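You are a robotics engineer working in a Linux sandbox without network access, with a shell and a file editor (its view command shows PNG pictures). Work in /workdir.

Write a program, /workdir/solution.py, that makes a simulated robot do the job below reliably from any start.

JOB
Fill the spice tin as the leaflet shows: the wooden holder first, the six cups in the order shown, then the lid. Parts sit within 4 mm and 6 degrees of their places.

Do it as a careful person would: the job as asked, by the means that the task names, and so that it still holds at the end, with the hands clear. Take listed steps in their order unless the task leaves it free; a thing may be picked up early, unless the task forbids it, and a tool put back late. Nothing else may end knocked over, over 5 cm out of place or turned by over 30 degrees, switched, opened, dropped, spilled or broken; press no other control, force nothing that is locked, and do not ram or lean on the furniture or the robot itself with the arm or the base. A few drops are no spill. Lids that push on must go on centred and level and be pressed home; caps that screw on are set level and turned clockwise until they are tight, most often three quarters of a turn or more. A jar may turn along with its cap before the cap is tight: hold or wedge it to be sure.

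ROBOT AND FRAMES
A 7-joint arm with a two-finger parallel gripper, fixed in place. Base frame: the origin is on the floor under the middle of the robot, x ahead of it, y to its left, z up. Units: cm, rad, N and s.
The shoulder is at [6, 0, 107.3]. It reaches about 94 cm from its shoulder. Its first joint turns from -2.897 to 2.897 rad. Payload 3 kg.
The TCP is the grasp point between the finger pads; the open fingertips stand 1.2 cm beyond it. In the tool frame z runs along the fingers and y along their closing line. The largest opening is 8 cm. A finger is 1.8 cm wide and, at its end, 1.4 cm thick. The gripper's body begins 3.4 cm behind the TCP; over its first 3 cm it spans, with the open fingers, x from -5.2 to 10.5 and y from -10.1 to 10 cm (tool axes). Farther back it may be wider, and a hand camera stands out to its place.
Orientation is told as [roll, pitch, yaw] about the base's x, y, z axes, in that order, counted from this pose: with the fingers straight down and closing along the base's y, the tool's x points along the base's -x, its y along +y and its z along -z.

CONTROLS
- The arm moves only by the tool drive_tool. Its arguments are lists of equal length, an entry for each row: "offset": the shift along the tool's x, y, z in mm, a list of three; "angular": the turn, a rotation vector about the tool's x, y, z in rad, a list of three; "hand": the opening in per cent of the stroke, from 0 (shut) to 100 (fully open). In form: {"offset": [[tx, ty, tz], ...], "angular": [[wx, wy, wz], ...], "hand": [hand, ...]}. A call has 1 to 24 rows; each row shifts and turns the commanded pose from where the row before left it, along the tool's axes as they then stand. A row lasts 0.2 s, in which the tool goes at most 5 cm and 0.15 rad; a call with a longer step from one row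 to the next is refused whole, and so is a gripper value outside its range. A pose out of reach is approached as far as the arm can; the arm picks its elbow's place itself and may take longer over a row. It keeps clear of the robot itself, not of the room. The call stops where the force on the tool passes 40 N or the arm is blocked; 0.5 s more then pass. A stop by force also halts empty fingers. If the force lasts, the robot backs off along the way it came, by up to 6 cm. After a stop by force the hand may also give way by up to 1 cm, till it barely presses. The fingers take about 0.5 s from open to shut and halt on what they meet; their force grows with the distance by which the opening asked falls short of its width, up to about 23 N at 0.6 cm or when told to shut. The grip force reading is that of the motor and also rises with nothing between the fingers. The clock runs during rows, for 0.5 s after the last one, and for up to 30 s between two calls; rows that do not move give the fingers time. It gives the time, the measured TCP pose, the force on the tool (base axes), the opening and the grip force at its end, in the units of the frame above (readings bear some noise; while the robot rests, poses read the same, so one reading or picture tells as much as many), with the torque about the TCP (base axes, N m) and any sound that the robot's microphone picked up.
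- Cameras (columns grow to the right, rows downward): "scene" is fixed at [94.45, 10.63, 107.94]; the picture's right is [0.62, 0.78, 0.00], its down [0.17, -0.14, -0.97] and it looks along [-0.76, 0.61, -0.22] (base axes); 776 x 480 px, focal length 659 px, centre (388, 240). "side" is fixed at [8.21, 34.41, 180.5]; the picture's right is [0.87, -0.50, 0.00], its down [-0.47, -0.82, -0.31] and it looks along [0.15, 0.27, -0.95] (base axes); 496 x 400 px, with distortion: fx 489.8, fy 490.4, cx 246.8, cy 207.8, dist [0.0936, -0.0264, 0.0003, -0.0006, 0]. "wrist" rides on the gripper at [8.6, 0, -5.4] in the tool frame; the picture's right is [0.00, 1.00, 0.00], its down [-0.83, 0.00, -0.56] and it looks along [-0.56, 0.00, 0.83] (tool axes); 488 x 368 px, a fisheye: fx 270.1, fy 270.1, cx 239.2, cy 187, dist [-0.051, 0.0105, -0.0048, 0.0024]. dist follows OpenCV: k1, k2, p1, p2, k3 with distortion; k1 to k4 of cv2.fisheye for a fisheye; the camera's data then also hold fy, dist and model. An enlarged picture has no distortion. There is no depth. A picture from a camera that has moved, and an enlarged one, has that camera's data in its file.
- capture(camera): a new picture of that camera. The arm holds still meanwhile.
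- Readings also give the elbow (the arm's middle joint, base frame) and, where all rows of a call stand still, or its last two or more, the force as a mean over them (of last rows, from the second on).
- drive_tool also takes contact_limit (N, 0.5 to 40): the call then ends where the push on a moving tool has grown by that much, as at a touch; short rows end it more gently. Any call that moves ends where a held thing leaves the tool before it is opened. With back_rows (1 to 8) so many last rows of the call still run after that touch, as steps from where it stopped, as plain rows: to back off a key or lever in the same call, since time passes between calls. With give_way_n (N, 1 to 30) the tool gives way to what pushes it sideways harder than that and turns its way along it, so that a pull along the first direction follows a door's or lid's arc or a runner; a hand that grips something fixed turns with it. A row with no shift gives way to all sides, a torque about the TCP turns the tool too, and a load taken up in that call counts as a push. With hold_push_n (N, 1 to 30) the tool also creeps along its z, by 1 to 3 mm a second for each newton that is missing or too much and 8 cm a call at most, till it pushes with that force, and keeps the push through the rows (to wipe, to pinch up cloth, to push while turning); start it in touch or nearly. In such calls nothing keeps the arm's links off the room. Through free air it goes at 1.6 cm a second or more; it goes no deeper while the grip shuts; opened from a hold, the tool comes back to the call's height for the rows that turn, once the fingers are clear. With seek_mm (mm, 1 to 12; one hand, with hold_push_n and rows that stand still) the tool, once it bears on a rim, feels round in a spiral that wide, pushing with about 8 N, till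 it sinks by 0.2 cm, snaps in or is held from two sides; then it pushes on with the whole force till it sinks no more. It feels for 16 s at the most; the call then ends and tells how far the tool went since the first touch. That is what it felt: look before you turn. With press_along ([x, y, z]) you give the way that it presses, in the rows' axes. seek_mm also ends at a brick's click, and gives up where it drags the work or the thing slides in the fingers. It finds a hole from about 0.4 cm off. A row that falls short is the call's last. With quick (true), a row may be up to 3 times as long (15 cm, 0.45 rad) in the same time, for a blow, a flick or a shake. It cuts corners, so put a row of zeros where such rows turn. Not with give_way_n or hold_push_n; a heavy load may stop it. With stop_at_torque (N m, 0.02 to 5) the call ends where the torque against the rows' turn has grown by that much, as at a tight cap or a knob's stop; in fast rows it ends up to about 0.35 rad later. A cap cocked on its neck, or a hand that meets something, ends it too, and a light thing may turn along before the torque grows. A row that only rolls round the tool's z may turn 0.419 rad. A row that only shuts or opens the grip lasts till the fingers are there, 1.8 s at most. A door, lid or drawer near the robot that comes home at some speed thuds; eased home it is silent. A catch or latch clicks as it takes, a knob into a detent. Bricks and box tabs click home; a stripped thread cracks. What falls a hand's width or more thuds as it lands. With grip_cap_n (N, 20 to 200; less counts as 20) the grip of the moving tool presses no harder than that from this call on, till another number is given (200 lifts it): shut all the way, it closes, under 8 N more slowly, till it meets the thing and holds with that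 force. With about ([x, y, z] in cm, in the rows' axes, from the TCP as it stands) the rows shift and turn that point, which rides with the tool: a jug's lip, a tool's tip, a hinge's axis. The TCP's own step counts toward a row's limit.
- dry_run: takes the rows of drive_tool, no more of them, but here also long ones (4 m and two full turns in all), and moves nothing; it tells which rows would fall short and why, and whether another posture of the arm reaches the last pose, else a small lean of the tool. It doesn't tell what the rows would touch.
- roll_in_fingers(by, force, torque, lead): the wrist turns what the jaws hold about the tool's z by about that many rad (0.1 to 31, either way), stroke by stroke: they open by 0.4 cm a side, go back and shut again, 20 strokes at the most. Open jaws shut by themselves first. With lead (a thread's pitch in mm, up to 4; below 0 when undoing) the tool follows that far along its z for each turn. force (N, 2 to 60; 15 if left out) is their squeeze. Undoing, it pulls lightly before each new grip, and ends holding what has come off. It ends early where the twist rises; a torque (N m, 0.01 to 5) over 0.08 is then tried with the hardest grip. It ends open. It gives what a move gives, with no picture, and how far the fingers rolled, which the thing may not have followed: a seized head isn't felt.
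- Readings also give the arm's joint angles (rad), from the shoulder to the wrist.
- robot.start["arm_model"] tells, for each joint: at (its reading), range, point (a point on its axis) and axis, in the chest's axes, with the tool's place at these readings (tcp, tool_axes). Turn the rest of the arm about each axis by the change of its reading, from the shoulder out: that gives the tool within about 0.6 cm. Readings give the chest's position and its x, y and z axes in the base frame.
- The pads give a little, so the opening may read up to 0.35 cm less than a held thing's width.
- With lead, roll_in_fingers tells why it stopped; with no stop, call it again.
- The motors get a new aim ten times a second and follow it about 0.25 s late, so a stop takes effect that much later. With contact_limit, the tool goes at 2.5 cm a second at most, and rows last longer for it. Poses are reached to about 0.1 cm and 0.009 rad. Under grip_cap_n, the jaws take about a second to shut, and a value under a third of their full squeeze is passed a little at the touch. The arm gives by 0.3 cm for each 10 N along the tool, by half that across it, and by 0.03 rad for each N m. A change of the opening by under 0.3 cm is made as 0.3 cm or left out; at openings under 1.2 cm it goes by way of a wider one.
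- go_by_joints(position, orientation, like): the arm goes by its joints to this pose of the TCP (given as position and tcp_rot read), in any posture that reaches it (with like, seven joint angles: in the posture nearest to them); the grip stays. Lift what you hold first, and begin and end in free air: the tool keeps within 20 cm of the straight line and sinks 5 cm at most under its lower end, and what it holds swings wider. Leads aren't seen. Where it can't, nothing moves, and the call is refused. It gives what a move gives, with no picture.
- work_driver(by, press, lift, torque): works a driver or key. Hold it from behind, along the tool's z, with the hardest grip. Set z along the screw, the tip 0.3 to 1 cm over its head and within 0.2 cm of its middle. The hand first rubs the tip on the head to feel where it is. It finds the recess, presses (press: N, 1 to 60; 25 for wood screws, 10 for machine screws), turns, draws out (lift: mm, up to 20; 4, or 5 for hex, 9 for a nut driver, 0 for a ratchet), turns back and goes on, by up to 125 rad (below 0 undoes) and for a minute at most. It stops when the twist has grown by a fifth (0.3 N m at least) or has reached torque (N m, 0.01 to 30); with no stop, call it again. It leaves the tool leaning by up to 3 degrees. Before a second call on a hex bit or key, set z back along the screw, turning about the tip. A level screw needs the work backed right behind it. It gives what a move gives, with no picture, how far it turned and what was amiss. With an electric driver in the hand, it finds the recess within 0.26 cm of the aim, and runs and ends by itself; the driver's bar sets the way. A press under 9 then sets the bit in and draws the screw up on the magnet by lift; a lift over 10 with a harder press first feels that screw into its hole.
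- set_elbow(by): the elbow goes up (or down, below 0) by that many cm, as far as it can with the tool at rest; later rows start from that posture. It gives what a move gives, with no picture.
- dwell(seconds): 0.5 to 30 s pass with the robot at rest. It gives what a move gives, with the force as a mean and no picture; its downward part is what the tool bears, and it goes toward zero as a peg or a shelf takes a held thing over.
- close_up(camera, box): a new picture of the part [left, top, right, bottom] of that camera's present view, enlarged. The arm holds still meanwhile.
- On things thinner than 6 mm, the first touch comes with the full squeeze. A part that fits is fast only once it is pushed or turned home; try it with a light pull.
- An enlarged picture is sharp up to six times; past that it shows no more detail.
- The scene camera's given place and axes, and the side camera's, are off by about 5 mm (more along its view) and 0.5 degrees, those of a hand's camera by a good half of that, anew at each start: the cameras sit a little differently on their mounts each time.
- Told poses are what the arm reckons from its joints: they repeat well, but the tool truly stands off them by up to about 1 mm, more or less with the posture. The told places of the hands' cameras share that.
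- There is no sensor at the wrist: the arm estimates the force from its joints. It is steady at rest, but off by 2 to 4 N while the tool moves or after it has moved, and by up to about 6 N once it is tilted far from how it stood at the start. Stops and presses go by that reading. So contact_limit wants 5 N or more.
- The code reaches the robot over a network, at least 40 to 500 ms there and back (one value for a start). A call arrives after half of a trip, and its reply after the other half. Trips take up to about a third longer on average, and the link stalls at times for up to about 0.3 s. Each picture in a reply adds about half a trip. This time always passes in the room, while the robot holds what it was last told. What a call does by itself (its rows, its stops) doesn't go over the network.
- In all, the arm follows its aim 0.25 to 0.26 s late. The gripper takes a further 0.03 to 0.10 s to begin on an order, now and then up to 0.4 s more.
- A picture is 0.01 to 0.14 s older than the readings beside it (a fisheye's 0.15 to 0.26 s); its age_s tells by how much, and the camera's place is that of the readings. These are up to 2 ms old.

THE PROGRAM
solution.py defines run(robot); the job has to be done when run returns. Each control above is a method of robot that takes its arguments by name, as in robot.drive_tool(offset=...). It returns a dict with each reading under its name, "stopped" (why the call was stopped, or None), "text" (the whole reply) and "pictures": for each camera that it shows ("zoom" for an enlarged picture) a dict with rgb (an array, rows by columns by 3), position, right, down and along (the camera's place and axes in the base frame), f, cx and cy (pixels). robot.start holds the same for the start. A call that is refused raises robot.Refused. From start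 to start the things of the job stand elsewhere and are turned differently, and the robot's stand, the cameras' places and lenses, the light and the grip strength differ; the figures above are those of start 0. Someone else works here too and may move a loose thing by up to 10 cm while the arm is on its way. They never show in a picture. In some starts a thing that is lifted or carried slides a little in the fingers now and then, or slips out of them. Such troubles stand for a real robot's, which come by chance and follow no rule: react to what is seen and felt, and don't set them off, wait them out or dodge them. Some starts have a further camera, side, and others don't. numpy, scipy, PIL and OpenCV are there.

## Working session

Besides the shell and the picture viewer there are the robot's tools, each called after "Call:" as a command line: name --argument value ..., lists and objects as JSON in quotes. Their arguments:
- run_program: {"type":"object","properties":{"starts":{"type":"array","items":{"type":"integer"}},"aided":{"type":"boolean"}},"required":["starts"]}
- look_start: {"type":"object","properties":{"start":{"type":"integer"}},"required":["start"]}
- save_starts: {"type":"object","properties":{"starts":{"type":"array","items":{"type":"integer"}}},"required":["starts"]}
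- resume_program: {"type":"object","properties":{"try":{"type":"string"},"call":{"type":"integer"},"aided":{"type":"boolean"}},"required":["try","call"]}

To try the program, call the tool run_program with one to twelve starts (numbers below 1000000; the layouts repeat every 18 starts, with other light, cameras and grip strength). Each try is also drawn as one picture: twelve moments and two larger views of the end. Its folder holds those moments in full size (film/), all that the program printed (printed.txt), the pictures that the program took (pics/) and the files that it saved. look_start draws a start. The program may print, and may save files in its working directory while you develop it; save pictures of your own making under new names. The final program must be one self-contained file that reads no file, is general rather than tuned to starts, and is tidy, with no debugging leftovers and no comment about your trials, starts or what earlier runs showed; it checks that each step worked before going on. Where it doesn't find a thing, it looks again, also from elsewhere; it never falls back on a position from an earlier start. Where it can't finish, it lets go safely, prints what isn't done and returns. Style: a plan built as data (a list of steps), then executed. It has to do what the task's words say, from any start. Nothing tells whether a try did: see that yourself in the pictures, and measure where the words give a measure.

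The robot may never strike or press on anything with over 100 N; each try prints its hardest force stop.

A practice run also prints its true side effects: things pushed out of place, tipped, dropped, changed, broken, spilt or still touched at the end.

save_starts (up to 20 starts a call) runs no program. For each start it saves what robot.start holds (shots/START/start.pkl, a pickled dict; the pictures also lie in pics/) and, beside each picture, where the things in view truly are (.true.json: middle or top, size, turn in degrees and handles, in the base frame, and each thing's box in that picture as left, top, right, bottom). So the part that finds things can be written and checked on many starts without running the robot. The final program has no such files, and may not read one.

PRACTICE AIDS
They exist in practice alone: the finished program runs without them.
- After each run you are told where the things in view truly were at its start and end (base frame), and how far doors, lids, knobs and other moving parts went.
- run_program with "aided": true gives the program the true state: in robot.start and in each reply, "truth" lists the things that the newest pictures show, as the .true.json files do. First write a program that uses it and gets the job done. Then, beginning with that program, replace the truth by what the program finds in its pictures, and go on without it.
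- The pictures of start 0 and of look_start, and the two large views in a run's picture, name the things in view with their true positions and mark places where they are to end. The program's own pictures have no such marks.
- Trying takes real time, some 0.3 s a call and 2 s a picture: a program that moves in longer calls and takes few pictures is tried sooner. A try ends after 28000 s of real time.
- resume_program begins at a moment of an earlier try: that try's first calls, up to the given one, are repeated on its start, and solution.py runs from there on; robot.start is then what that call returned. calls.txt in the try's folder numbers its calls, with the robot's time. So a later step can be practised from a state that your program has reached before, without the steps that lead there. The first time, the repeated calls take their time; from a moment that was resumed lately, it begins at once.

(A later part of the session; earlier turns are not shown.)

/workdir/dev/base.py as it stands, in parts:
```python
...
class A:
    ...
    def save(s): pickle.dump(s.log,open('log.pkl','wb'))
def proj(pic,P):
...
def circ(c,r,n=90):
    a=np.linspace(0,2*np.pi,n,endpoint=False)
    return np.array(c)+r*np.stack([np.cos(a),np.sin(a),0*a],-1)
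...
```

Call:
run_program --starts '[9]' --aided true

```text
start 9: the program ran to its end; ended at 49 s after 42 calls; force stops 0; side effects: none; picture: runs/003_start9/film.png
truly, at the start (base frame, cm): spice tin middle [26.2, 63.4, 76.6], turned 174.0 degrees; wooden cup holder middle [0.8, 58.8, 76.1], turned -174.0 degrees; turmeric cup middle [35.8, 45.9, 76.1], turned -2.0 degrees; chilli cup middle [-3.2, 42.3, 76.1], turned 178.0 degrees; fennel cup middle [51.4, 41.8, 76.1], turned 49.0 degrees; cumin cup middle [17.5, 43.1, 76.1], turned -74.0 degrees; mustard cup middle [26.0, 47.5, 76.1], turned 169.0 degrees; salt cup middle [6.3, 43.1, 76.1], turned 26.0 degrees; spice tin lid middle [52.0, 61.6, 75.6], turned 173.0 degrees
truly, at the end (base frame, cm): spice tin middle [26.2, 63.4, 76.6], turned 174.0 degrees; wooden cup holder middle [0.8, 58.8, 76.1], turned -174.0 degrees; turmeric cup middle [35.8, 45.9, 76.1], turned -2.0 degrees; chilli cup middle [-3.2, 42.3, 76.1], turned 178.0 degrees; fennel cup middle [51.4, 41.8, 76.1], turned 49.0 degrees; cumin cup middle [17.5, 43.1, 76.1], turned -74.0 degrees; mustard cup middle [26.0, 47.5, 76.1], turned 169.0 degrees; salt cup middle [6.3, 43.1, 76.1], turned 26.0 degrees; spice tin lid middle [52.0, 61.6, 75.6], turned 173.0 degrees; idli plate middle [75.0, 49.0, 75.2], turned -160.0 degrees; idli plate middle [74.5, 68.0, 75.2], turned -175.0 degrees
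rr [-0.019 -0.033 -0.06 ] [-0.005  0.004  0.001] t 7.0 F [-0.1, -2.0, 0.6] op 8.0 0.0 None [] [1.285, 0.105, 0.375, 2.257, -0.051, 0.794, 0.035]
move [ 1.329 52.823 96.   ] err [ 0.021 -0.003 -0.03 ] [ 0.003 -0.004 -0.003] t 9.8 F [0.4, -1.2, -0.5] op 8.0 0.0 None [] [1.318, 0.099, 0.344, 2.264, -0.052, 0.782, 0.942]
move [ 1.329 52.823 96.   ] err [ 0.051  0.017 -0.01 ] [0.002 0.003 0.007] t 14.0 F [0.8, -0.7, 0.8] op 8.0 0.1 None [] [1.182, 0.106, 0.478, 2.26, -0.066, 0.787, -0.86]
move [24.379 57.683 96.   ] err [-0.019 -0.143  0.09 ] [-0.006  0.004 -0.005] t 17.5 F [-0.5, -0.1, -0.1] op 8.0 0.1 None [] [1.133, 0.295, 0.138, 1.976, -0.051, 0.881, 0.038]
move [24.379 57.683 96.   ] err [ 0.031  0.017 -0.02 ] [ 0.003 -0.001  0.003] t 20.4 F [-0.8, -1.0, 1.0] op 8.0 0.0 None [] [1.22, 0.295, 0.045, 1.977, -0.017, 0.866, 0.909]
move [24.379 57.683 96.   ] err [0.021 0.027 0.   ] [ 0.001 -0.005  0.002] t 24.6 F [0.7, -1.0, 1.1] op 8.0 0.0 None [] [1.033, 0.302, 0.243, 1.977, -0.101, 0.869, -0.833]
move [48.41  56.793 96.   ] err [-0.01  -0.043  0.   ] [-0.003  0.002 -0.   ] t 28.0 F [-0.6, 0.0, 1.2] op 8.0 0.1 None [] [0.96, 0.602, -0.038, 1.491, 0.026, 1.052, -0.014]
move [48.41  56.793 96.   ] err [ 0.    -0.033  0.02 ] [0.003 0.002 0.001] t 30.7 F [1.3, -0.1, -0.2] op 8.0 0.1 None [] [1.065, 0.606, -0.171, 1.494, 0.115, 1.051, 0.834]
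move [48.41  56.793 96.   ] err [-0.02   0.027 -0.01 ] [-0.005 -0.006  0.004] t 34.9 F [0.1, -1.3, 0.7] op 8.0 0.0 None [] [0.84, 0.606, 0.117, 1.491, -0.084, 1.051, -0.855]
move [35.8 45.9 85. ] err [-0.04  0.05  0.  ] [ 0.007  0.004 -0.005] t 37.7 F [1.9, 0.2, 0.2] op 8.0 0.0 None [] [1.019, 0.356, -0.023, 2.234, 0.026, 0.548, -0.014]
move [35.76 45.95 93.  ] err [-0.08  0.05 -0.1 ] [-0.003 -0.001 -0.   ] t 39.7 F [-0.7, -1.2, 0.0] op 8.0 0.0 None [] [1.011, 0.192, -0.014, 2.22, 0.014, 0.726, -0.003]
move [45. 40. 92.] err [0.04 0.01 0.02] [ 0.     0.    -0.006] t 42.4 F [-1.8, -0.4, 1.2] op 5.18 0.1 None [] [0.984, 0.243, -0.188, 2.178, 0.068, 0.726, 0.983]
move [45. 40. 92.] err [0.03 0.01 0.04] [0.    0.    0.006] t 43.4 F [-1.8, 1.1, 1.1] op 5.18 0.0 None [] [0.983, 0.243, -0.187, 2.18, 0.066, 0.724, 0.972]
move [45. 40. 92.] err [0.   0.03 0.04] [-0.001 -0.002  0.004] t 47.0 F [0.9, -0.5, 2.0] op 5.18 0.1 None [] [0.834, 0.239, -0.035, 2.18, 0.01, 0.724, -0.559]
move [45. 40. 92.] err [0.   0.03 0.04] [-0.    -0.002  0.001] t 48.2 F [0.9, -0.4, 2.0] op 5.18 0.2 None [] [0.834, 0.239, -0.037, 2.18, 0.01, 0.724, -0.555]
```

```bash
cd /workdir; head -30 runs/003_start9/printed.txt; ls runs/003_start9 runs/003_start9/pics
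cat > dev/mont.py <<'E'
import sys
from PIL import Image
def mont(files,out,cols=3,scale=1.0):
    ims=[Image.open(f).convert('RGB') if isinstance(f,str) else Image.fromarray(f) for f in files]
    ims=[i.resize((int(i.width*scale),int(i.height*scale)),Image.LANCZOS) if scale!=1 else i for i in ims]
    w=max(i.width for i in ims);h=max(i.height for i in ims)
    M=Image.new('RGB',(w*cols,h*((len(ims)+cols-1)//cols)))
    for k,i in enumerate(ims): M.paste(i,((k%cols)*w,(k//cols)*h))
    M.save(out)
if __name__=='__main__': mont(sys.argv[4:],sys.argv[1],int(sys.argv[2]),float(sys.argv[3]))
E
cd runs/003_start9/pics; python3 /workdir/dev/mont.py /tmp/a.png 3 1 001_wrist.png 007_wrist.png 013_wrist.png 002_zoom.png 008_zoom.png 014_zoom.png 019_wrist.png 020_zoom.png 023_wrist.png;  python3 /workdir/dev/mont.py /tmp/b.png 2 1 021_zoom.png 022_zoom.png
```

```text
{'spice tin': array([26.2, 63.4, 76.6]), 'wooden cup holder': array([ 0.8, 58.8, 76.1]), 'turmeric cup': array([35.8, 45.9, 76.1]), 'chilli cup': array([-3.2, 42.3, 76.1]), 'fennel cup': array([51.4, 41.8, 76.1]), 'cumin cup': array([17.5, 43.1, 76.1]), 'mustard cup': array([26. , 47.5, 76.1]), 'salt cup': array([ 6.3, 43.1, 76.1]), 'spice tin lid': array([52. , 61.6, 75.6])}
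move [  4.03  50.16 103.99] err [0.   0.02 0.04] [0. 0. 0.] t 0.8 F [0.5, -0.8, -0.7] op 8.0 0.0 None [] [1.29, -0.106, 0.314, 2.271, 0.04, 0.97, 1.58]
clock: 0.8
position: [4.03, 50.18, 104.03]
tcp_rot: [0.002, 0.0, 0.0]
wrist_force: [0.5, -0.8, -0.7]
torque: [0.06, 0.14, -0.13]
opening: 8.0
grasp_force: 0.0
joint angles: [1.29, -0.106, 0.314, 2.271, 0.04, 0.97, 1.58]
elbow: [4.8, 4.99, 139.6]
joints allow a turn about the tool's z of: [0.524, -5.236]
chest position: [-0.01, 0.0, 107.3]
chest axes: [[1.0, 0.0, 0.0], [0.0, 1.0, 0.0], [0.0, 0.0, 1.0]]
move [  4.13  50.18 104.03] err [ 0.02 -0.04 -0.02] [0. 0. 0.] t 1.8 F [-0.6, -1.5, -0.4] op 8.0 0.0 None [] [1.288, -0.106, 0.314, 2.272, 0.04, 0.97, 1.578]
move [  4.25  50.14 104.01] err [-0.01  0.1   0.  ] [0. 0. 0.] t 2.7 F [-0.6, -0.8, 0.5] op 8.0 0.1 None [] [1.286, -0.105, 0.312, 2.269, 0.04, 0.97, 1.574]
move [  4.24  50.24 104.01] err [-0.01  0.    0.01] [0. 0. 0.] t 3.7 F [-0.5, -0.9, 0.3] op 8.0 0.2 None [] [1.286, -0.105, 0.312, 2.271, 0.04, 0.97, 1.576]
move [ 1.329 52.823 96.   ] err [-0.019 -0.033 -0.06 ] [-0.005  0.004  0.001] t 7.0 F [-0.1, -2.0, 0.6] op 8.0 0.0 None [] [1.285, 0.105, 0.375, 2.257, -0.051, 0.794, 0.035]
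move [ 1.329 52.823 96.   ] err [ 0.021 -0.003 -0.03 ] [ 0.003 -0.004 -0.003] t 9.8 F [0.4, -1.2, -0.5] op 8.0 0.0 None [] [1.318, 0.099, 0.344, 2.264, -0.052, 0.782, 0.942]
move [ 1.329 52.823 96.   ] err [ 0.051  0.017 -0.01 ] [0.002 0.003 0.007] t 14.0 F [0.8, -0.7, 0.8] op 8.0 0.1 None [] [1.182, 0.106, 0.478, 2.26, -0.066, 0.787, -0.86]
move [24.379 57.683 96.   ] err [-0.019 -0.143  0.09 ] [-0.006  0.004 -0.005] t 17.5 F [-0.5, -0.1, -0.1] op 8.0 0.1 None [] [1.133, 0.295, 0.138, 1.976, -0.051, 0.881, 0.038]
move [24.379 57.683 96.   ] err [ 0.031  0.017 -0.02 ] [ 0.003 -0.001  0.003] t 20.4 F [-0.8, -1.0, 1.0] op 8.0 0.0 None [] [1.22, 0.295, 0.045, 1.977, -0.017, 0.866, 0.909]
move [24.379 57.683 96.   ] err [0.021 0.027 0.   ] [ 0.001 -0.005  0.002] t 24.6 F [0.7, -1.0, 1.1] op 8.0 0.0 None [] [1.033, 0.302, 0.243, 1.977, -0.101, 0.869, -0.833]
move [48.41  56.793 96.   ] err [-0.01  -0.043  0.   ] [-0.003  0.002 -0.   ] t 28.0 F [-0.6, 0.0, 1.2] op 8.0 0.1 None [] [0.96, 0.602, -0.038, 1.491, 0.026, 1.052, -0.014]
move [48.41  56.793 96.   ] err [ 0.    -0.033  0.02 ] [0.003 0.002 0.001] t 30.7 F [1.3, -0.1, -0.2] op 8.0 0.1 None [] [1.065, 0.606, -0.171, 1.494, 0.115, 1.051, 0.834]
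move [48.41  56.793 96.   ] err [-0.02   0.027 -0.01 ] [-0.005 -0.006  0.004] t 34.9 F [0.1, -1.3, 0.7] op 8.0 0.0 None [] [0.84, 0.606, 0.117, 1.491, -0.084, 1.051, -0.855]
move [35.8 45.9 85. ] err [-0.04  0.05  0.  ] [ 0.007  0.004 -0.005] t 37.7 F [1.9, 0.2, 0.2] op 8.0 0.0 None [] [1.019, 0.356, -0.023, 2.234, 0.026, 0.548, -0.014]
move [35.76 45.95 93.  ] err [-0.08  0.05 -0.1 ] [-0.003 -0.001 -0.   ] t 39.7 F [-0.7, -1.2, 0.0] op 8.0 0.0 None [] [1.011, 0.192, -0.014, 2.22, 0.014, 0.726, -0.003]
move [45. 40. 92.] err [0.04 0.01 0.02] [ 0.     0.    -0.006] t 42.4 F [-1.8, -0.4, 1.2] op 5.18 0.1 None [] [0.984, 0.243, -0.188, 2.178, 0.068, 0.726, 0.983]
move [45. 40. 92.] err [0.03 0.01 0.04] [0.    0.    0.006] t 43.4 F [-1.8, 1.1, 1.1] op 5.18 0.0 None [] [0.983, 0.243, -0.187, 2.18, 0.066, 0.724, 0.972]
runs/003_start9:
calls.txt
film
film.png
log.pkl
pics
printed.txt
solution.py

runs/003_start9/pics:
000_scene.json
000_scene.png
000_side.json
000_side.png
000_wrist.json
000_wrist.png
007_wrist.json
007_wrist.png
008_zoom.json
008_zoom.png
010_wrist.json
010_wrist.png
011_zoom.json
011_zoom.png
014_wrist.json
014_wrist.png
015_zoom.json
015_zoom.png
017_wrist.json
017_wrist.png
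018_zoom.json
018_zoom.png
021_wrist.json
021_wrist.png
022_zoom.json
022_zoom.png
024_wrist.json
024_wrist.png
025_zoom.json
025_zoom.png
028_wrist.json
028_wrist.png
029_zoom.json
029_zoom.png
031_wrist.json
031_wrist.png
032_zoom.json
032_zoom.png
035_wrist.json
035_wrist.png
036_zoom.json
036_zoom.png
038_wrist.json
038_wrist.png
039_zoom.json
039_zoom.png
044_zoom.json
044_zoom.png
048_zoom.json
048_zoom.png
049_wrist.json
049_wrist.png
Traceback (most recent call last):
  File "/workdir/dev/mont.py", line 10, in <module>
    if __name__=='__main__': mont(sys.argv[4:],sys.argv[1],int(sys.argv[2]),float(sys.argv[3]))
                             ~~~~^^^^^^^^^^^^^^^^^^^^^^^^^^^^^^^^^^^^^^^^^^^^^^^^^^^^^^^^^^^^^^
  File "/workdir/dev/mont.py", line 4, in mont
    ims=[Image.open(f).convert('RGB') if isinstance(f,str) else Image.fromarray(f) for f in files]
         ~~~~~~~~~~^^^
    fp = builtins.open(filename, "rb")
FileNotFoundError: [Errno 2] No such file or directory: '001_wrist.png'
Traceback (most recent call last):
  File "/workdir/dev/mont.py", line 10, in <module>
    if __name__=='__main__': mont(sys.argv[4:],sys.argv[1],int(sys.argv[2]),float(sys.argv[3]))
                             ~~~~^^^^^^^^^^^^^^^^^^^^^^^^^^^^^^^^^^^^^^^^^^^^^^^^^^^^^^^^^^^^^^
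  File "/workdir/dev/mont.py", line 4, in mont
    ims=[Image.open(f).convert('RGB') if isinstance(f,str) else Image.fromarray(f) for f in files]
         ~~~~~~~~~~^^^
FileNotFoundError: [Errno 2] No such file or directory: '021_zoom.png'
```

View /tmp/a.png

```text
The path /tmp/a.png does not exist. Please provide a valid path.
```

View /tmp/b.png

```text
The path /tmp/b.png does not exist. Please provide a valid path.
```

```bash
cd /workdir/runs/003_start9/pics; python3 /workdir/dev/mont.py /tmp/a.png 3 1 007_wrist.png 017_wrist.png 028_wrist.png 008_zoom.png 018_zoom.png 029_zoom.png 038_wrist.png 039_zoom.png 049_wrist.png;  python3 /workdir/dev/mont.py /tmp/b.png 2 1 044_zoom.png 048_zoom.png
```

```text
(no output)
```

View /tmp/a.png

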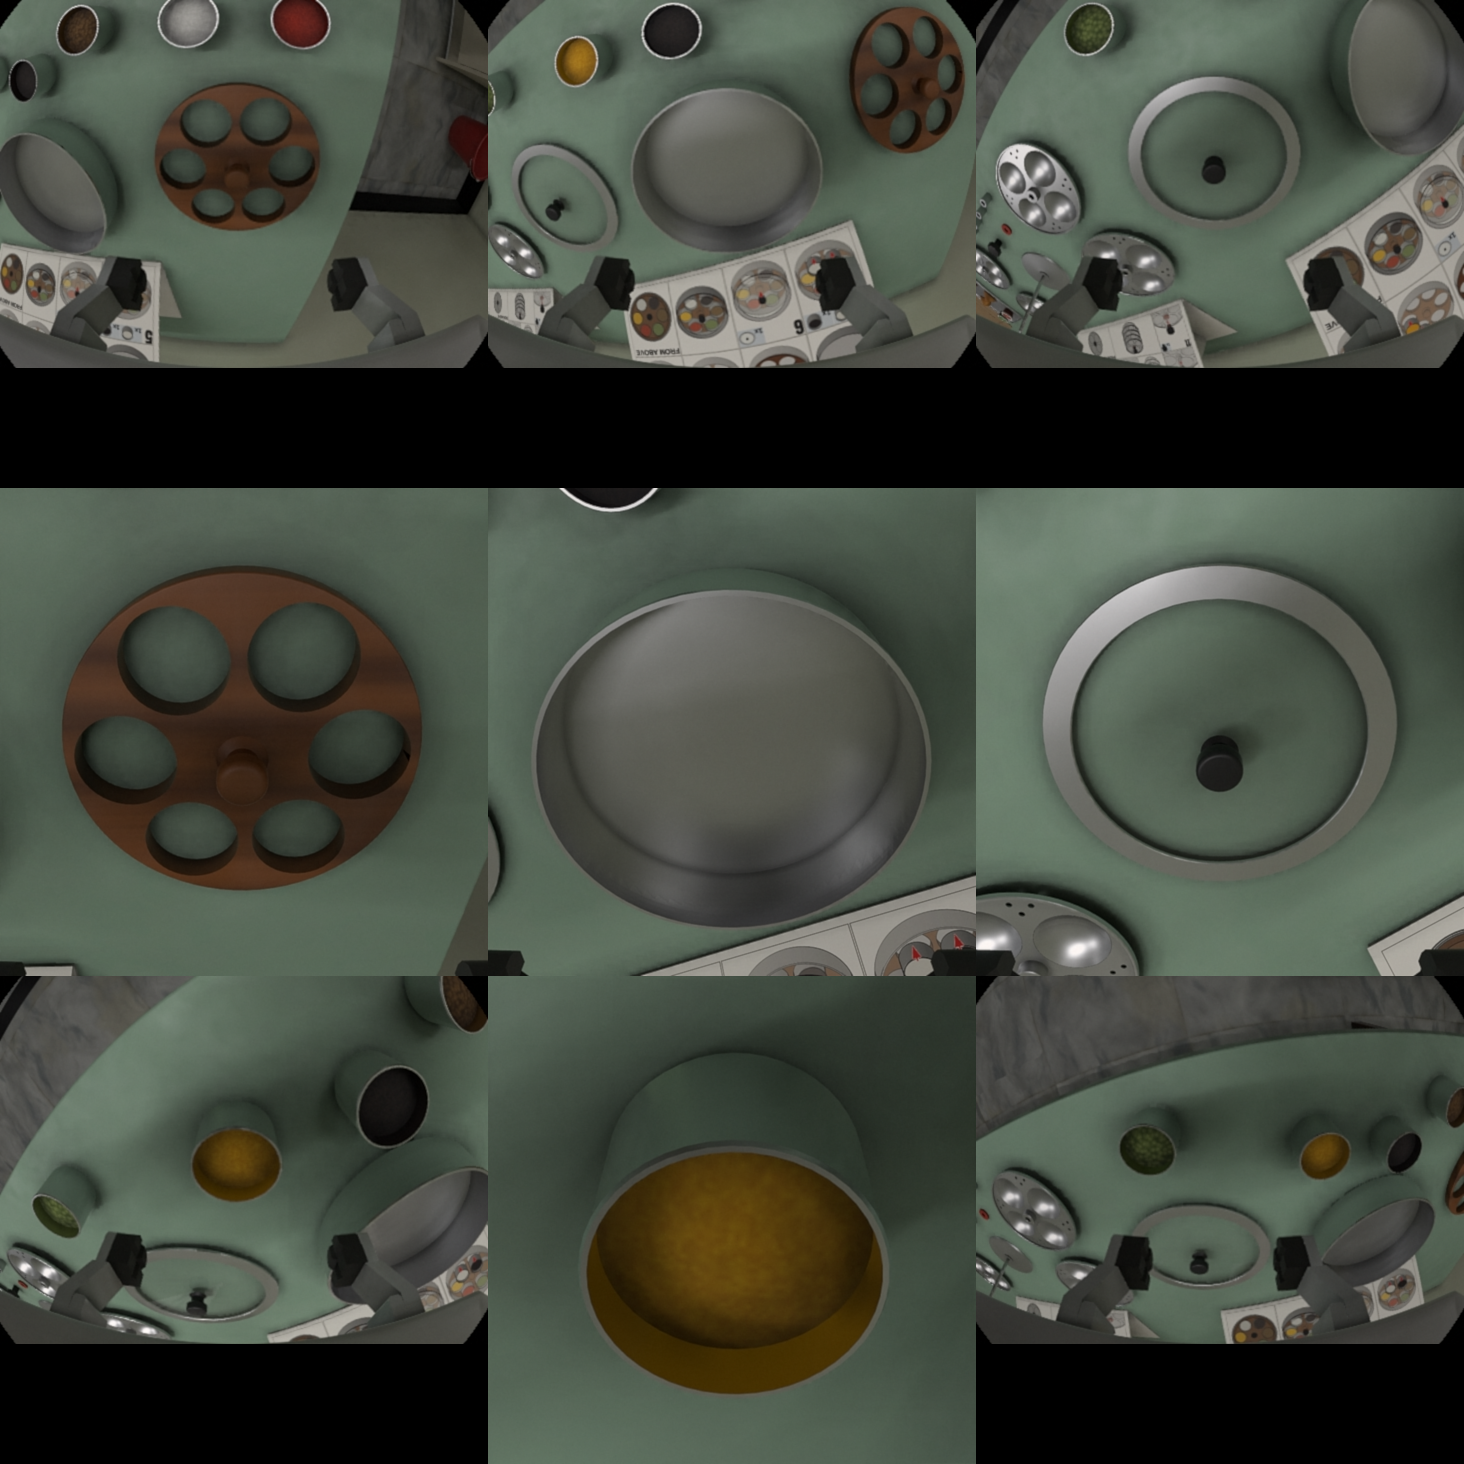

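View /tmp/b.png

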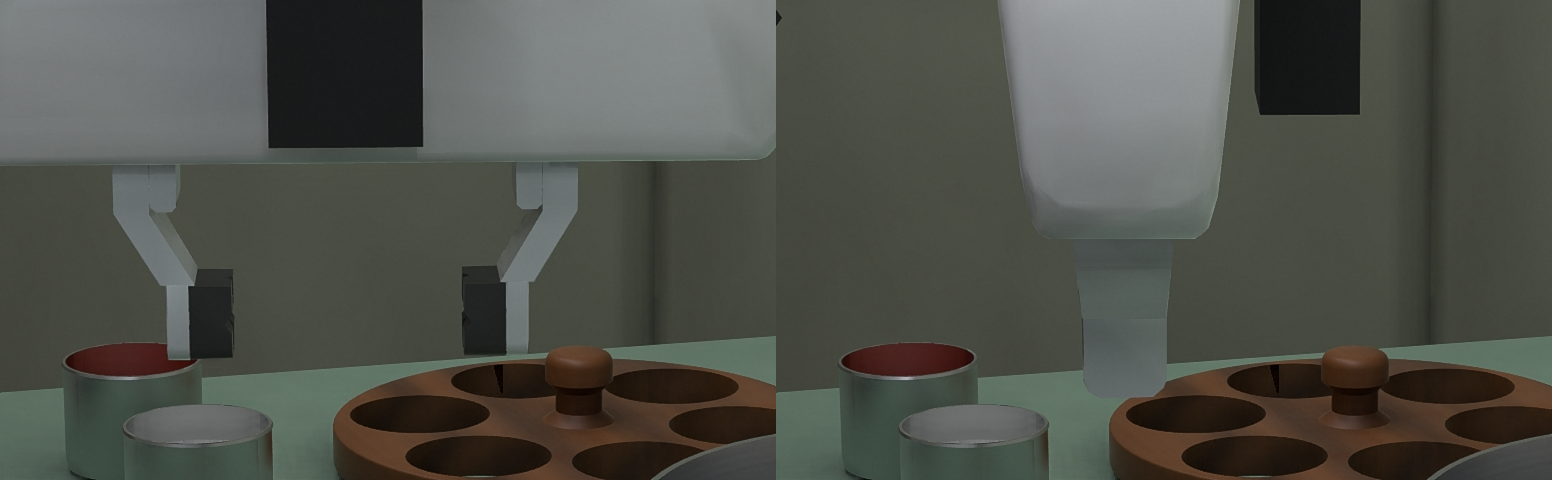

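```bash
cd /workdir; cat > dev/m1.py <<'E'
exec(open('dev/base.py').read())
from scipy.optimize import least_squares
from scipy.ndimage import map_coordinates, gaussian_filter
log=pickle.load(open('runs/003_start9/log.pkl','rb'))
Z=[l for l in log if l['cam']=='zoom' and l['tag']!='fingers']
for l in Z: print(l['tag'],{k:v for k,v in l['pic'].items() if k!='rgb'})
def cam(pic,d):
    Rm=np.stack([pic['right'],pic['down'],pic['along']],1); U,_,V=np.linalg.svd(Rm); Rm=U@V
    q=dict(pic); q['position']=pic['position']+Rm@d[:3]; Rm=Rm@Rot.from_rotvec(d[3:6]).as_matrix()
    q['right'],q['down'],q['along']=Rm.T; return q
names=dict(hx=0.8,hy=58.8,hz=75.6,hyaw=np.radians(6),hR=9.45,hc=6.2,hr=2.7,tx=26.2,ty=63.4,tz=79.2,tro=10.,tri=9.72,lx=52.,ly=61.6,lz=74.8,lzi=74.9,lro=10.05,lri=8.3,cx=35.8,cy=45.9,cro=2.6,cri=2.45)
K=list(names); x0=np.r_[np.zeros(6),list(names.values())]
def model(x,tag):
    v=dict(zip(K,x[6:]))
    if 'holder' in tag:
        return [circ([v['hx'],v['hy'],v['hz']],v['hR'],180)]+[circ([v['hx']+v['hc']*np.cos(v['hyaw']+k*np.pi/3),v['hy']+v['hc']*np.sin(v['hyaw']+k*np.pi/3),v['hz']],v['hr'],60) for k in range(6)]
    if 'lid' in tag: return [circ([v['lx'],v['ly'],v['lz']],v['lro'],180),circ([v['lx'],v['ly'],v['lzi']],v['lri'],180)]
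    if 'tin' in tag: return [circ([v['tx'],v['ty'],v['tz']],v['tro'],180),circ([v['tx'],v['ty'],v['tz']],v['tri'],180)]
    return [circ([v['cx'],v['cy'],78.2],v['cro'],90),circ([v['cx'],v['cy'],78.2],v['cri'],90)]
x=x0.copy()
for w in [8,6,4,3,2,2,1.5,1.5]:
    obs=[]
    for l in Z:
        im=gaussian_filter(l['pic']['rgb'].astype(float),(0.7,0.7,0)); q=cam(l['pic'],x); o=[]
        for ci,C in enumerate(model(x,l['tag'])):
            uv=proj(q,C); t=np.roll(uv,-1,0)-np.roll(uv,1,0); n=np.stack([t[:,1],-t[:,0]],1); n/=np.linalg.norm(n,axis=1)[:,None]
            ww=w if ('tin' not in l['tag'] or 'lid' in l['tag']) else min(w,3)
            s=np.arange(-ww-.5,ww+.51,.25); S=uv[:,None]+s[None,:,None]*n[:,None]
            pr=np.stack([map_coordinates(im[...,c],[S[...,1]-.5,S[...,0]-.5],order=1) for c in range(3)],-1)
            g=np.linalg.norm(pr[:,4:]-pr[:,:-4],axis=-1); k=g.argmax(1); ok=(k>0)&(k<g.shape[1]-1)&(g.max(1)>4)
            if w>3 and 'holder' not in l['tag'] and 'lid' not in l['tag']: ok[:]=False
            o.append((uv+n*s[2:-2][k][:,None],n,ok))
        obs.append(o)
    def res(x):
        out=[]
        for l,o in zip(Z,obs):
            q=cam(l['pic'],x)
            for C,(m,n,ok) in zip(model(x,l['tag']),o): out.append((((proj(q,C)-m)*n).sum(1))[ok])
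        out.append((x-x0)/np.r_[[.3]*3,[.005]*3,[1]*len(K)])
        out.append(np.array([x[6+K.index('hR')]-9.45,x[6+K.index('tz')]-79.2])*30)
        return np.concatenate(out)
    r=least_squares(res,x,loss='cauchy',f_scale=max(.5,w/4)); x=r.x
    print(w,np.median(abs(r.fun)),x[:6])
print({k:round(v,3) for k,v in zip(K,x[6:].tolist())})
ims=[]
for l in Z:
    im=cv2.resize(l['pic']['rgb'],None,fx=2,fy=2,interpolation=cv2.INTER_CUBIC); q=cam(l['pic'],x)
    for C in model(x,l['tag']):
        for u in proj(q,C)[::2]*2-.5: cv2.circle(im,tuple(int(round(a)) for a in u),1,(255,0,255),-1)
    ims.append(im)
import sys; sys.path.insert(0,'dev'); from mont import mont
mont([ims[i] for i in (1,4,7,9)],'/tmp/a.png',2,0.8)
E
python3 dev/m1.py
```

```text
wooden cup holder {'position': array([  2.03,  44.31, 101.39]), 'right': array([-0.996, -0.085,  0.003]), 'down': array([-0.069,  0.827,  0.558]), 'along': array([-0.05 ,  0.556, -0.83 ]), 'f': 563.0, 'cx': 245.8, 'cy': 309.8, 'age_s': 0.17}
wooden cup holder {'position': array([ -4.9 ,  46.96, 101.34]), 'right': array([-0.688,  0.725,  0.001]), 'down': array([0.598, 0.567, 0.567]), 'along': array([ 0.411,  0.391, -0.824]), 'f': 510.7, 'cx': 130.3, 'cy': 358.9, 'age_s': 0.191}
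wooden cup holder {'position': array([  8.58,  48.21, 101.37]), 'right': array([-0.548, -0.836, -0.   ]), 'down': array([-0.69 ,  0.452,  0.565]), 'along': array([-0.472,  0.309, -0.825]), 'f': 512.3, 'cx': 355.9, 'cy': 357.6, 'age_s': 0.19}
spice tin {'position': array([ 21.71,  49.47, 101.51]), 'right': array([-0.952,  0.305, -0.001]), 'down': array([0.253, 0.79 , 0.558]), 'along': array([ 0.171,  0.531, -0.83 ]), 'f': 533.4, 'cx': 244.3, 'cy': 307.4, 'age_s': 0.188}
spice tin {'position': array([ 16.36,  54.7 , 101.33]), 'right': array([-0.36 ,  0.933,  0.002]), 'down': array([0.77 , 0.296, 0.564]), 'along': array([ 0.526,  0.204, -0.826]), 'f': 483.1, 'cx': 137.3, 'cy': 356.5, 'age_s': 0.172}
spice tin {'position': array([ 29.14,  50.65, 101.41]), 'right': array([-0.831, -0.556, -0.006]), 'down': array([-0.463,  0.687,  0.561]), 'along': array([-0.307,  0.469, -0.828]), 'f': 484.8, 'cx': 348.9, 'cy': 354.0, 'age_s': 0.173}
spice tin lid {'position': array([ 43.2 ,  49.94, 101.37]), 'right': array([-0.802,  0.597, -0.001]), 'down': array([0.494, 0.664, 0.561]), 'along': array([ 0.336,  0.45 , -0.828]), 'f': 529.3, 'cx': 245.7, 'cy': 308.4, 'age_s': 0.176}
spice tin lid {'position': array([ 39.77,  56.56, 101.41]), 'right': array([-0.033,  0.999,  0.003]), 'down': array([0.827, 0.026, 0.562]), 'along': array([ 0.561,  0.021, -0.827]), 'f': 485.0, 'cx': 137.3, 'cy': 352.8, 'age_s': 0.174}
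spice tin lid {'position': array([ 50.52,  48.62, 101.41]), 'right': array([-0.967, -0.254, -0.004]), 'down': array([-0.213,  0.802,  0.558]), 'along': array([-0.138,  0.541, -0.83 ]), 'f': 483.8, 'cx': 351.3, 'cy': 354.2, 'age_s': 0.172}
turmeric cup {'position': array([31.05, 38.84, 90.34]), 'right': array([-0.836,  0.549,  0.006]), 'down': array([0.456, 0.688, 0.565]), 'along': array([ 0.306,  0.475, -0.825]), 'f': 899.3, 'cx': 255.7, 'cy': 286.4, 'age_s': 0.193}
8 0.38595255080216895 [ 0.106  0.248 -0.56   0.006 -0.001  0.003]
6 0.23684377693821115 [ 0.138  0.152 -0.706  0.001 -0.003  0.005]
4 0.23630007365806083 [ 0.346  0.226 -0.82   0.    -0.016  0.024]
3 0.24888318075673518 [ 0.361  0.175 -0.764 -0.    -0.017  0.027]
2 0.24643301013270152 [ 0.368  0.152 -0.722  0.    -0.017  0.027]
2 0.24861205106344242 [ 0.334  0.121 -0.671  0.001 -0.015  0.024]
1.5 0.24660881766841386 [ 0.319  0.082 -0.63   0.    -0.014  0.022]
1.5 0.24855029454286431 [ 0.294  0.058 -0.597  0.    -0.012  0.02 ]
{'hx': 0.934, 'hy': 59.069, 'hz': 75.829, 'hyaw': 0.088, 'hR': 9.463, 'hc': 6.235, 'hr': 2.721, 'tx': 26.183, 'ty': 63.326, 'tz': 79.202, 'tro': 9.888, 'tri': 9.675, 'lx': 52.121, 'ly': 61.659, 'lz': 75.184, 'lzi': 74.986, 'lro': 10.035, 'lri': 8.497, 'cx': 35.727, 'cy': 45.799, 'cro': 2.585, 'cri': 2.42}
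```

View /tmp/a.png

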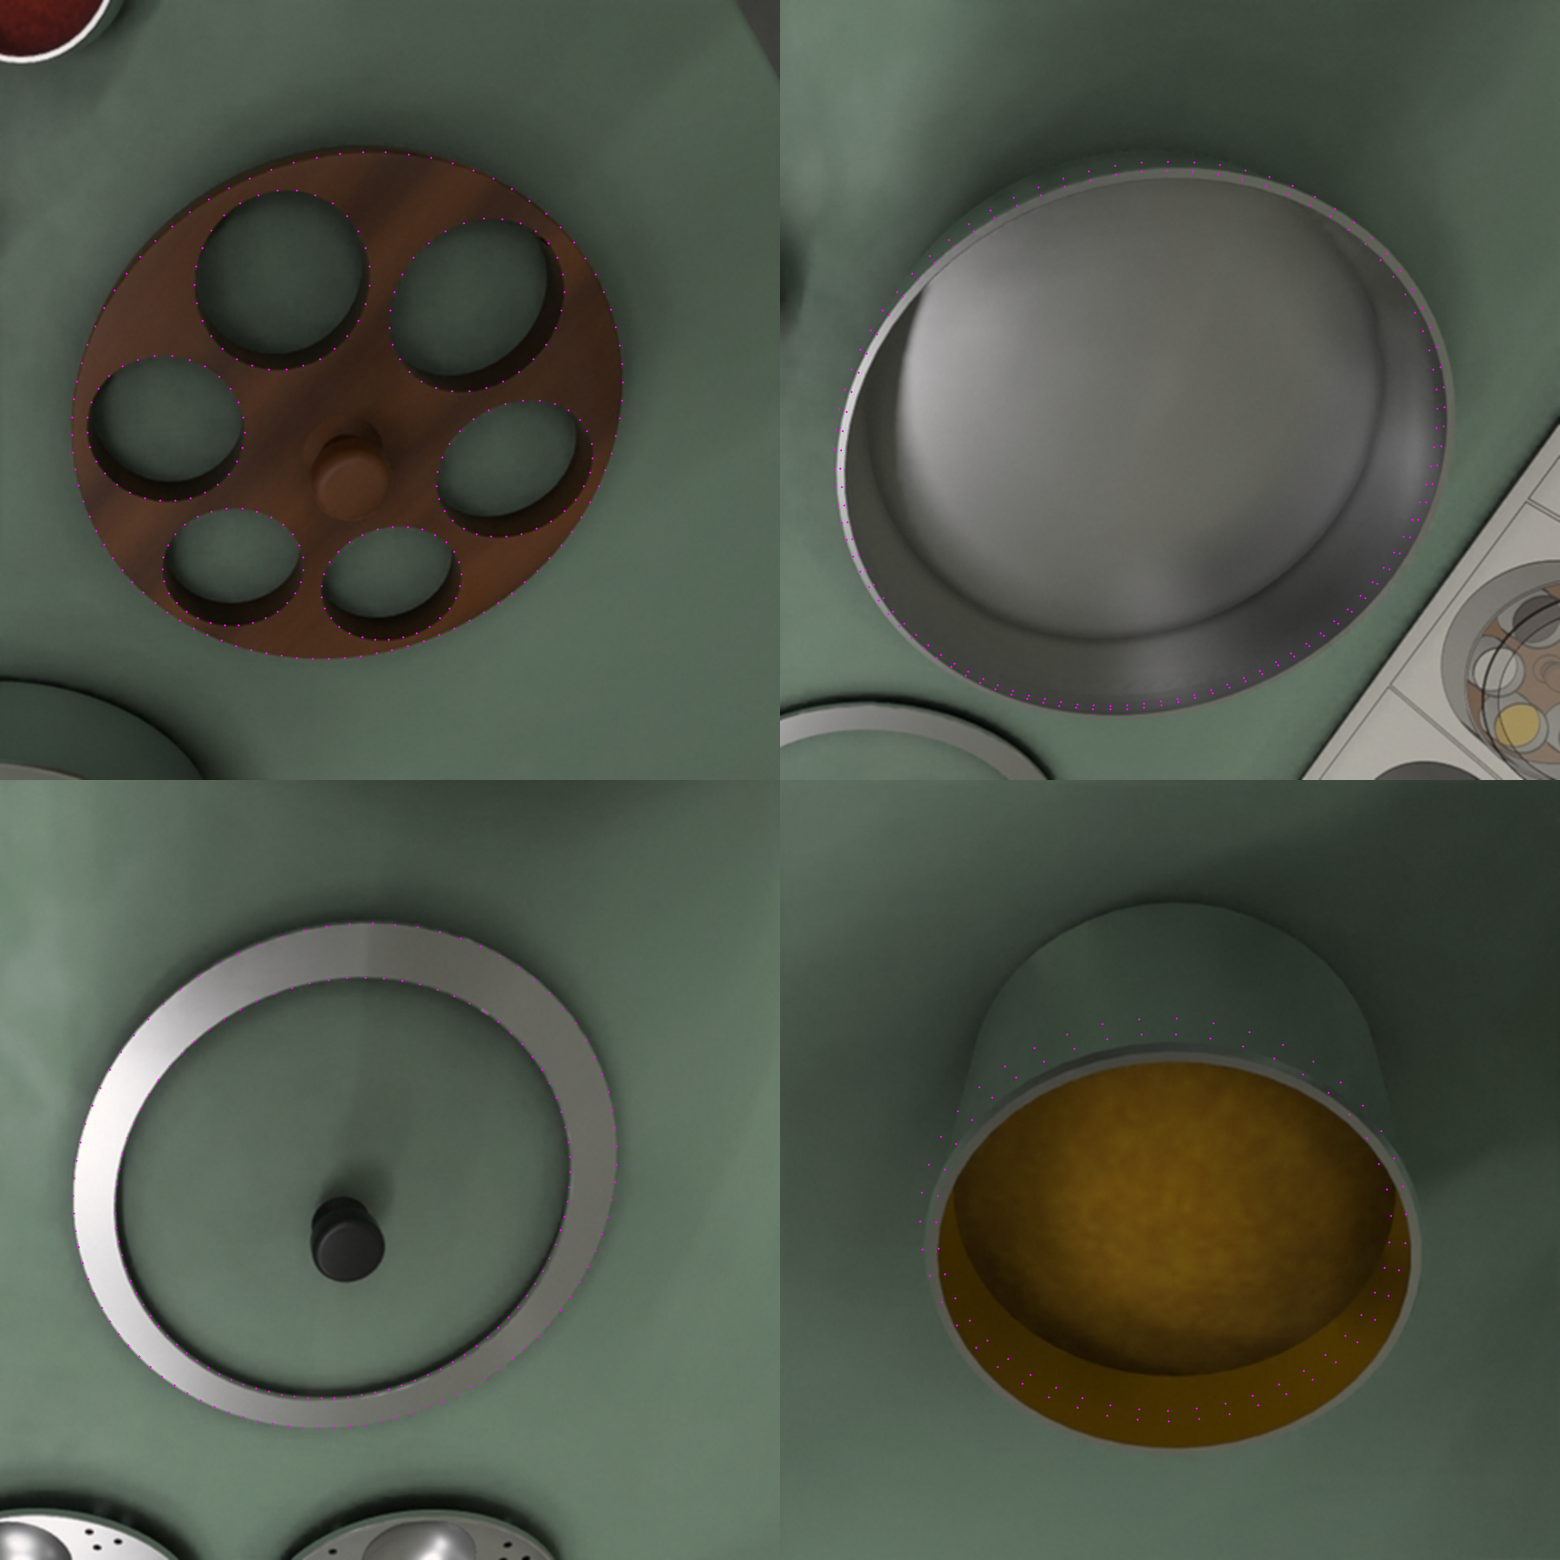

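```bash
cd /workdir; cat > dev/m2.py <<'E'
exec(open('dev/base.py').read())
import sys; sys.path.insert(0,'dev'); from mont import mont
from scipy.optimize import least_squares
from scipy.ndimage import map_coordinates, gaussian_filter
log=pickle.load(open('runs/003_start9/log.pkl','rb'))
Z=[l for l in log if l['cam']=='zoom' and l['tag']!='fingers']
def cam(pic,d):
    Rm=np.stack([pic['right'],pic['down'],pic['along']],1); U,_,V=np.linalg.svd(Rm); Rm=U@V
    q=dict(pic); q['position']=pic['position']+Rm@d[:3]; Rm=Rm@Rot.from_rotvec(d[3:6]).as_matrix()
    q['right'],q['down'],q['along']=Rm.T; return q
def model(x,tag):
    c=x[:3]
    if 'holder' in tag:
        return [circ(c,9.45,180)]+[circ(c+x[4]*np.array([np.cos(x[3]+k*np.pi/3),np.sin(x[3]+k*np.pi/3),0]),x[5],60) for k in range(6)]
    if 'lid' in tag: return [circ(c,10.05,180),circ(c,x[3],180)]
    if 'tin' in tag: return [circ(c,10.,180),circ(c,x[3],180)]
    return [circ(c,2.6,90),circ(c,x[3],90)]
X0={'wooden cup holder':[.8,58.8,75.8,.09,6.2,2.7],'spice tin':[26.2,63.4,79.2,9.75],'spice tin lid':[52,61.6,74.9,8.5],'turmeric cup':[35.8,45.9,78.2,2.47]}
ims=[];ALL=[]
for l in Z:
    im=gaussian_filter(l['pic']['rgb'].astype(float),(0.7,0.7,0)); q=l['pic']; x=np.array(X0[l['tag']],float)
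    G=np.sqrt(sum(gaussian_filter(im,(1,1,0),order=o)**2 for o in [(1,0,0),(0,1,0)]).sum(-1)); G=G/(G+3)
    P=np.vstack(model(x,l['tag'])); best=(-1,0)
    g=np.arange(-.6,.61,.06)
    for dz in np.arange(-.6,.61,.15):
        D=np.stack(np.meshgrid(g,g,[dz]),-1).reshape(-1,3)
        uv=proj(q,(P[None]+D[:,None]).reshape(-1,3)); s=map_coordinates(G,[uv[:,1]-.5,uv[:,0]-.5],order=1).reshape(len(D),-1).mean(1)
        if s.max()>best[0]: best=(s.max(),D[s.argmax()])
    x[:3]+=best[1]
    for w in [3,2,2,1.5,1.5,1.5]:
        o=[]
        for ci,C in enumerate(model(x,l['tag'])):
            uv=proj(q,C); t=np.roll(uv,-1,0)-np.roll(uv,1,0); n=np.stack([t[:,1],-t[:,0]],1); n/=np.linalg.norm(n,axis=1)[:,None]
            s=np.arange(-w-.5,w+.51,.25); S=uv[:,None]+s[None,:,None]*n[:,None]
            pr=np.stack([map_coordinates(im[...,c],[S[...,1]-.5,S[...,0]-.5],order=3) for c in range(3)],-1)
            g=np.linalg.norm(pr[:,4:]-pr[:,:-4],axis=-1); k=g.argmax(1); ok=(k>0)&(k<g.shape[1]-1)&(g.max(1)>3)
            o.append((uv+n*s[2:-2][k][:,None],n,ok))
        r=least_squares(lambda x:np.concatenate([(((proj(q,C)-m)*n).sum(1))[ok] for C,(m,n,ok) in zip(model(x,l['tag']),o)]),x,loss='cauchy',f_scale=.5); x=r.x
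    print(l['tag'],x,len(r.fun),np.median(abs(r.fun))); ALL.append((l,o,x))
    im=cv2.resize(l['pic']['rgb'],None,fx=2,fy=2,interpolation=cv2.INTER_CUBIC)
    for C in model(x,l['tag']):
        for u in proj(q,C)[::2]*2-.5: cv2.circle(im,tuple(int(round(a)) for a in u),1,(255,0,255),-1)
    ims.append(im)
mont([ims[i] for i in (4,9)],'/tmp/a.png',2,0.8)
tags=list(X0); idx=np.cumsum([6]+[len(X0[t]) for t in tags]); x0=np.r_[np.zeros(6),np.concatenate([X0[t] for t in tags])]
for off in (-.5,0,.5):
  def res(x):
    out=[x[:6]/np.r_[[.3]*3,[.005]*3]]
    for l,o,_ in ALL:
        i=tags.index(l['tag']); q=cam(l['pic'],x)
        out+=[(((proj(q,C)-m+off)*n).sum(1))[ok]/3 for C,(m,n,ok) in zip(model(x[idx[i]:idx[i+1]],l['tag']),o)]
    return np.concatenate(out)
  r=least_squares(res,x0,loss='soft_l1',f_scale=.2); print(off,r.cost,np.median(abs(r.fun))*3,r.x[:6]); print([r.x[idx[i]:idx[i+1]] for i in range(4)])
E
python3 dev/m2.py
```

```text
wooden cup holder [ 0.859 59.344 75.345  0.112  6.227  2.718] 536 0.013988769592042604
wooden cup holder [ 1.09  59.174 75.342  0.112  6.226  2.718] 534 0.005844675370524431
wooden cup holder [ 0.615 59.304 75.351  0.111  6.224  2.718] 535 0.023405220826065838
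spice tin [26.401 63.893 78.905  9.761] 312 0.23982997346275214
spice tin [26.525 63.652 78.875  9.757] 311 0.23950196300960674
spice tin [26.107 63.965 78.926  9.76 ] 322 0.24675189720396107
spice tin lid [52.286 61.941 74.62   8.436] 292 0.2251537664419116
spice tin lid [52.318 61.642 74.617  8.521] 309 0.23365369505128175
spice tin lid [52.047 62.087 74.617  8.417] 293 0.030841208300516017
turmeric cup [35.992 46.23  78.015  2.492] 164 0.12498756192370188
-0.5 24.087856519800194 0.20060302601206226 [ 0.073 -0.021 -0.442  0.002  0.001 -0.   ]
[array([ 0.785, 59.044, 75.668,  0.112,  6.228,  2.719]), array([26.19 , 63.648, 79.242,  9.754]), array([52.003, 61.754, 74.943,  8.468]), array([35.761, 46.041, 78.345,  2.492])]
0 24.046729127204696 0.1982001822476286 [ 0.089 -0.037 -0.417  0.002  0.001  0.   ]
[array([ 0.786, 59.045, 75.632,  0.112,  6.228,  2.719]), array([26.19 , 63.649, 79.207,  9.754]), array([52.005, 61.754, 74.905,  8.468]), array([35.753, 46.051, 78.32 ,  2.492])]
0.5 24.312669191651313 0.19966049928182003 [ 0.104 -0.056 -0.386  0.001  0.001  0.   ]
[array([ 0.787, 59.046, 75.587,  0.111,  6.228,  2.719]), array([26.19 , 63.649, 79.164,  9.754]), array([52.006, 61.754, 74.858,  8.469]), array([35.745, 46.06 , 78.286,  2.492])]
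```

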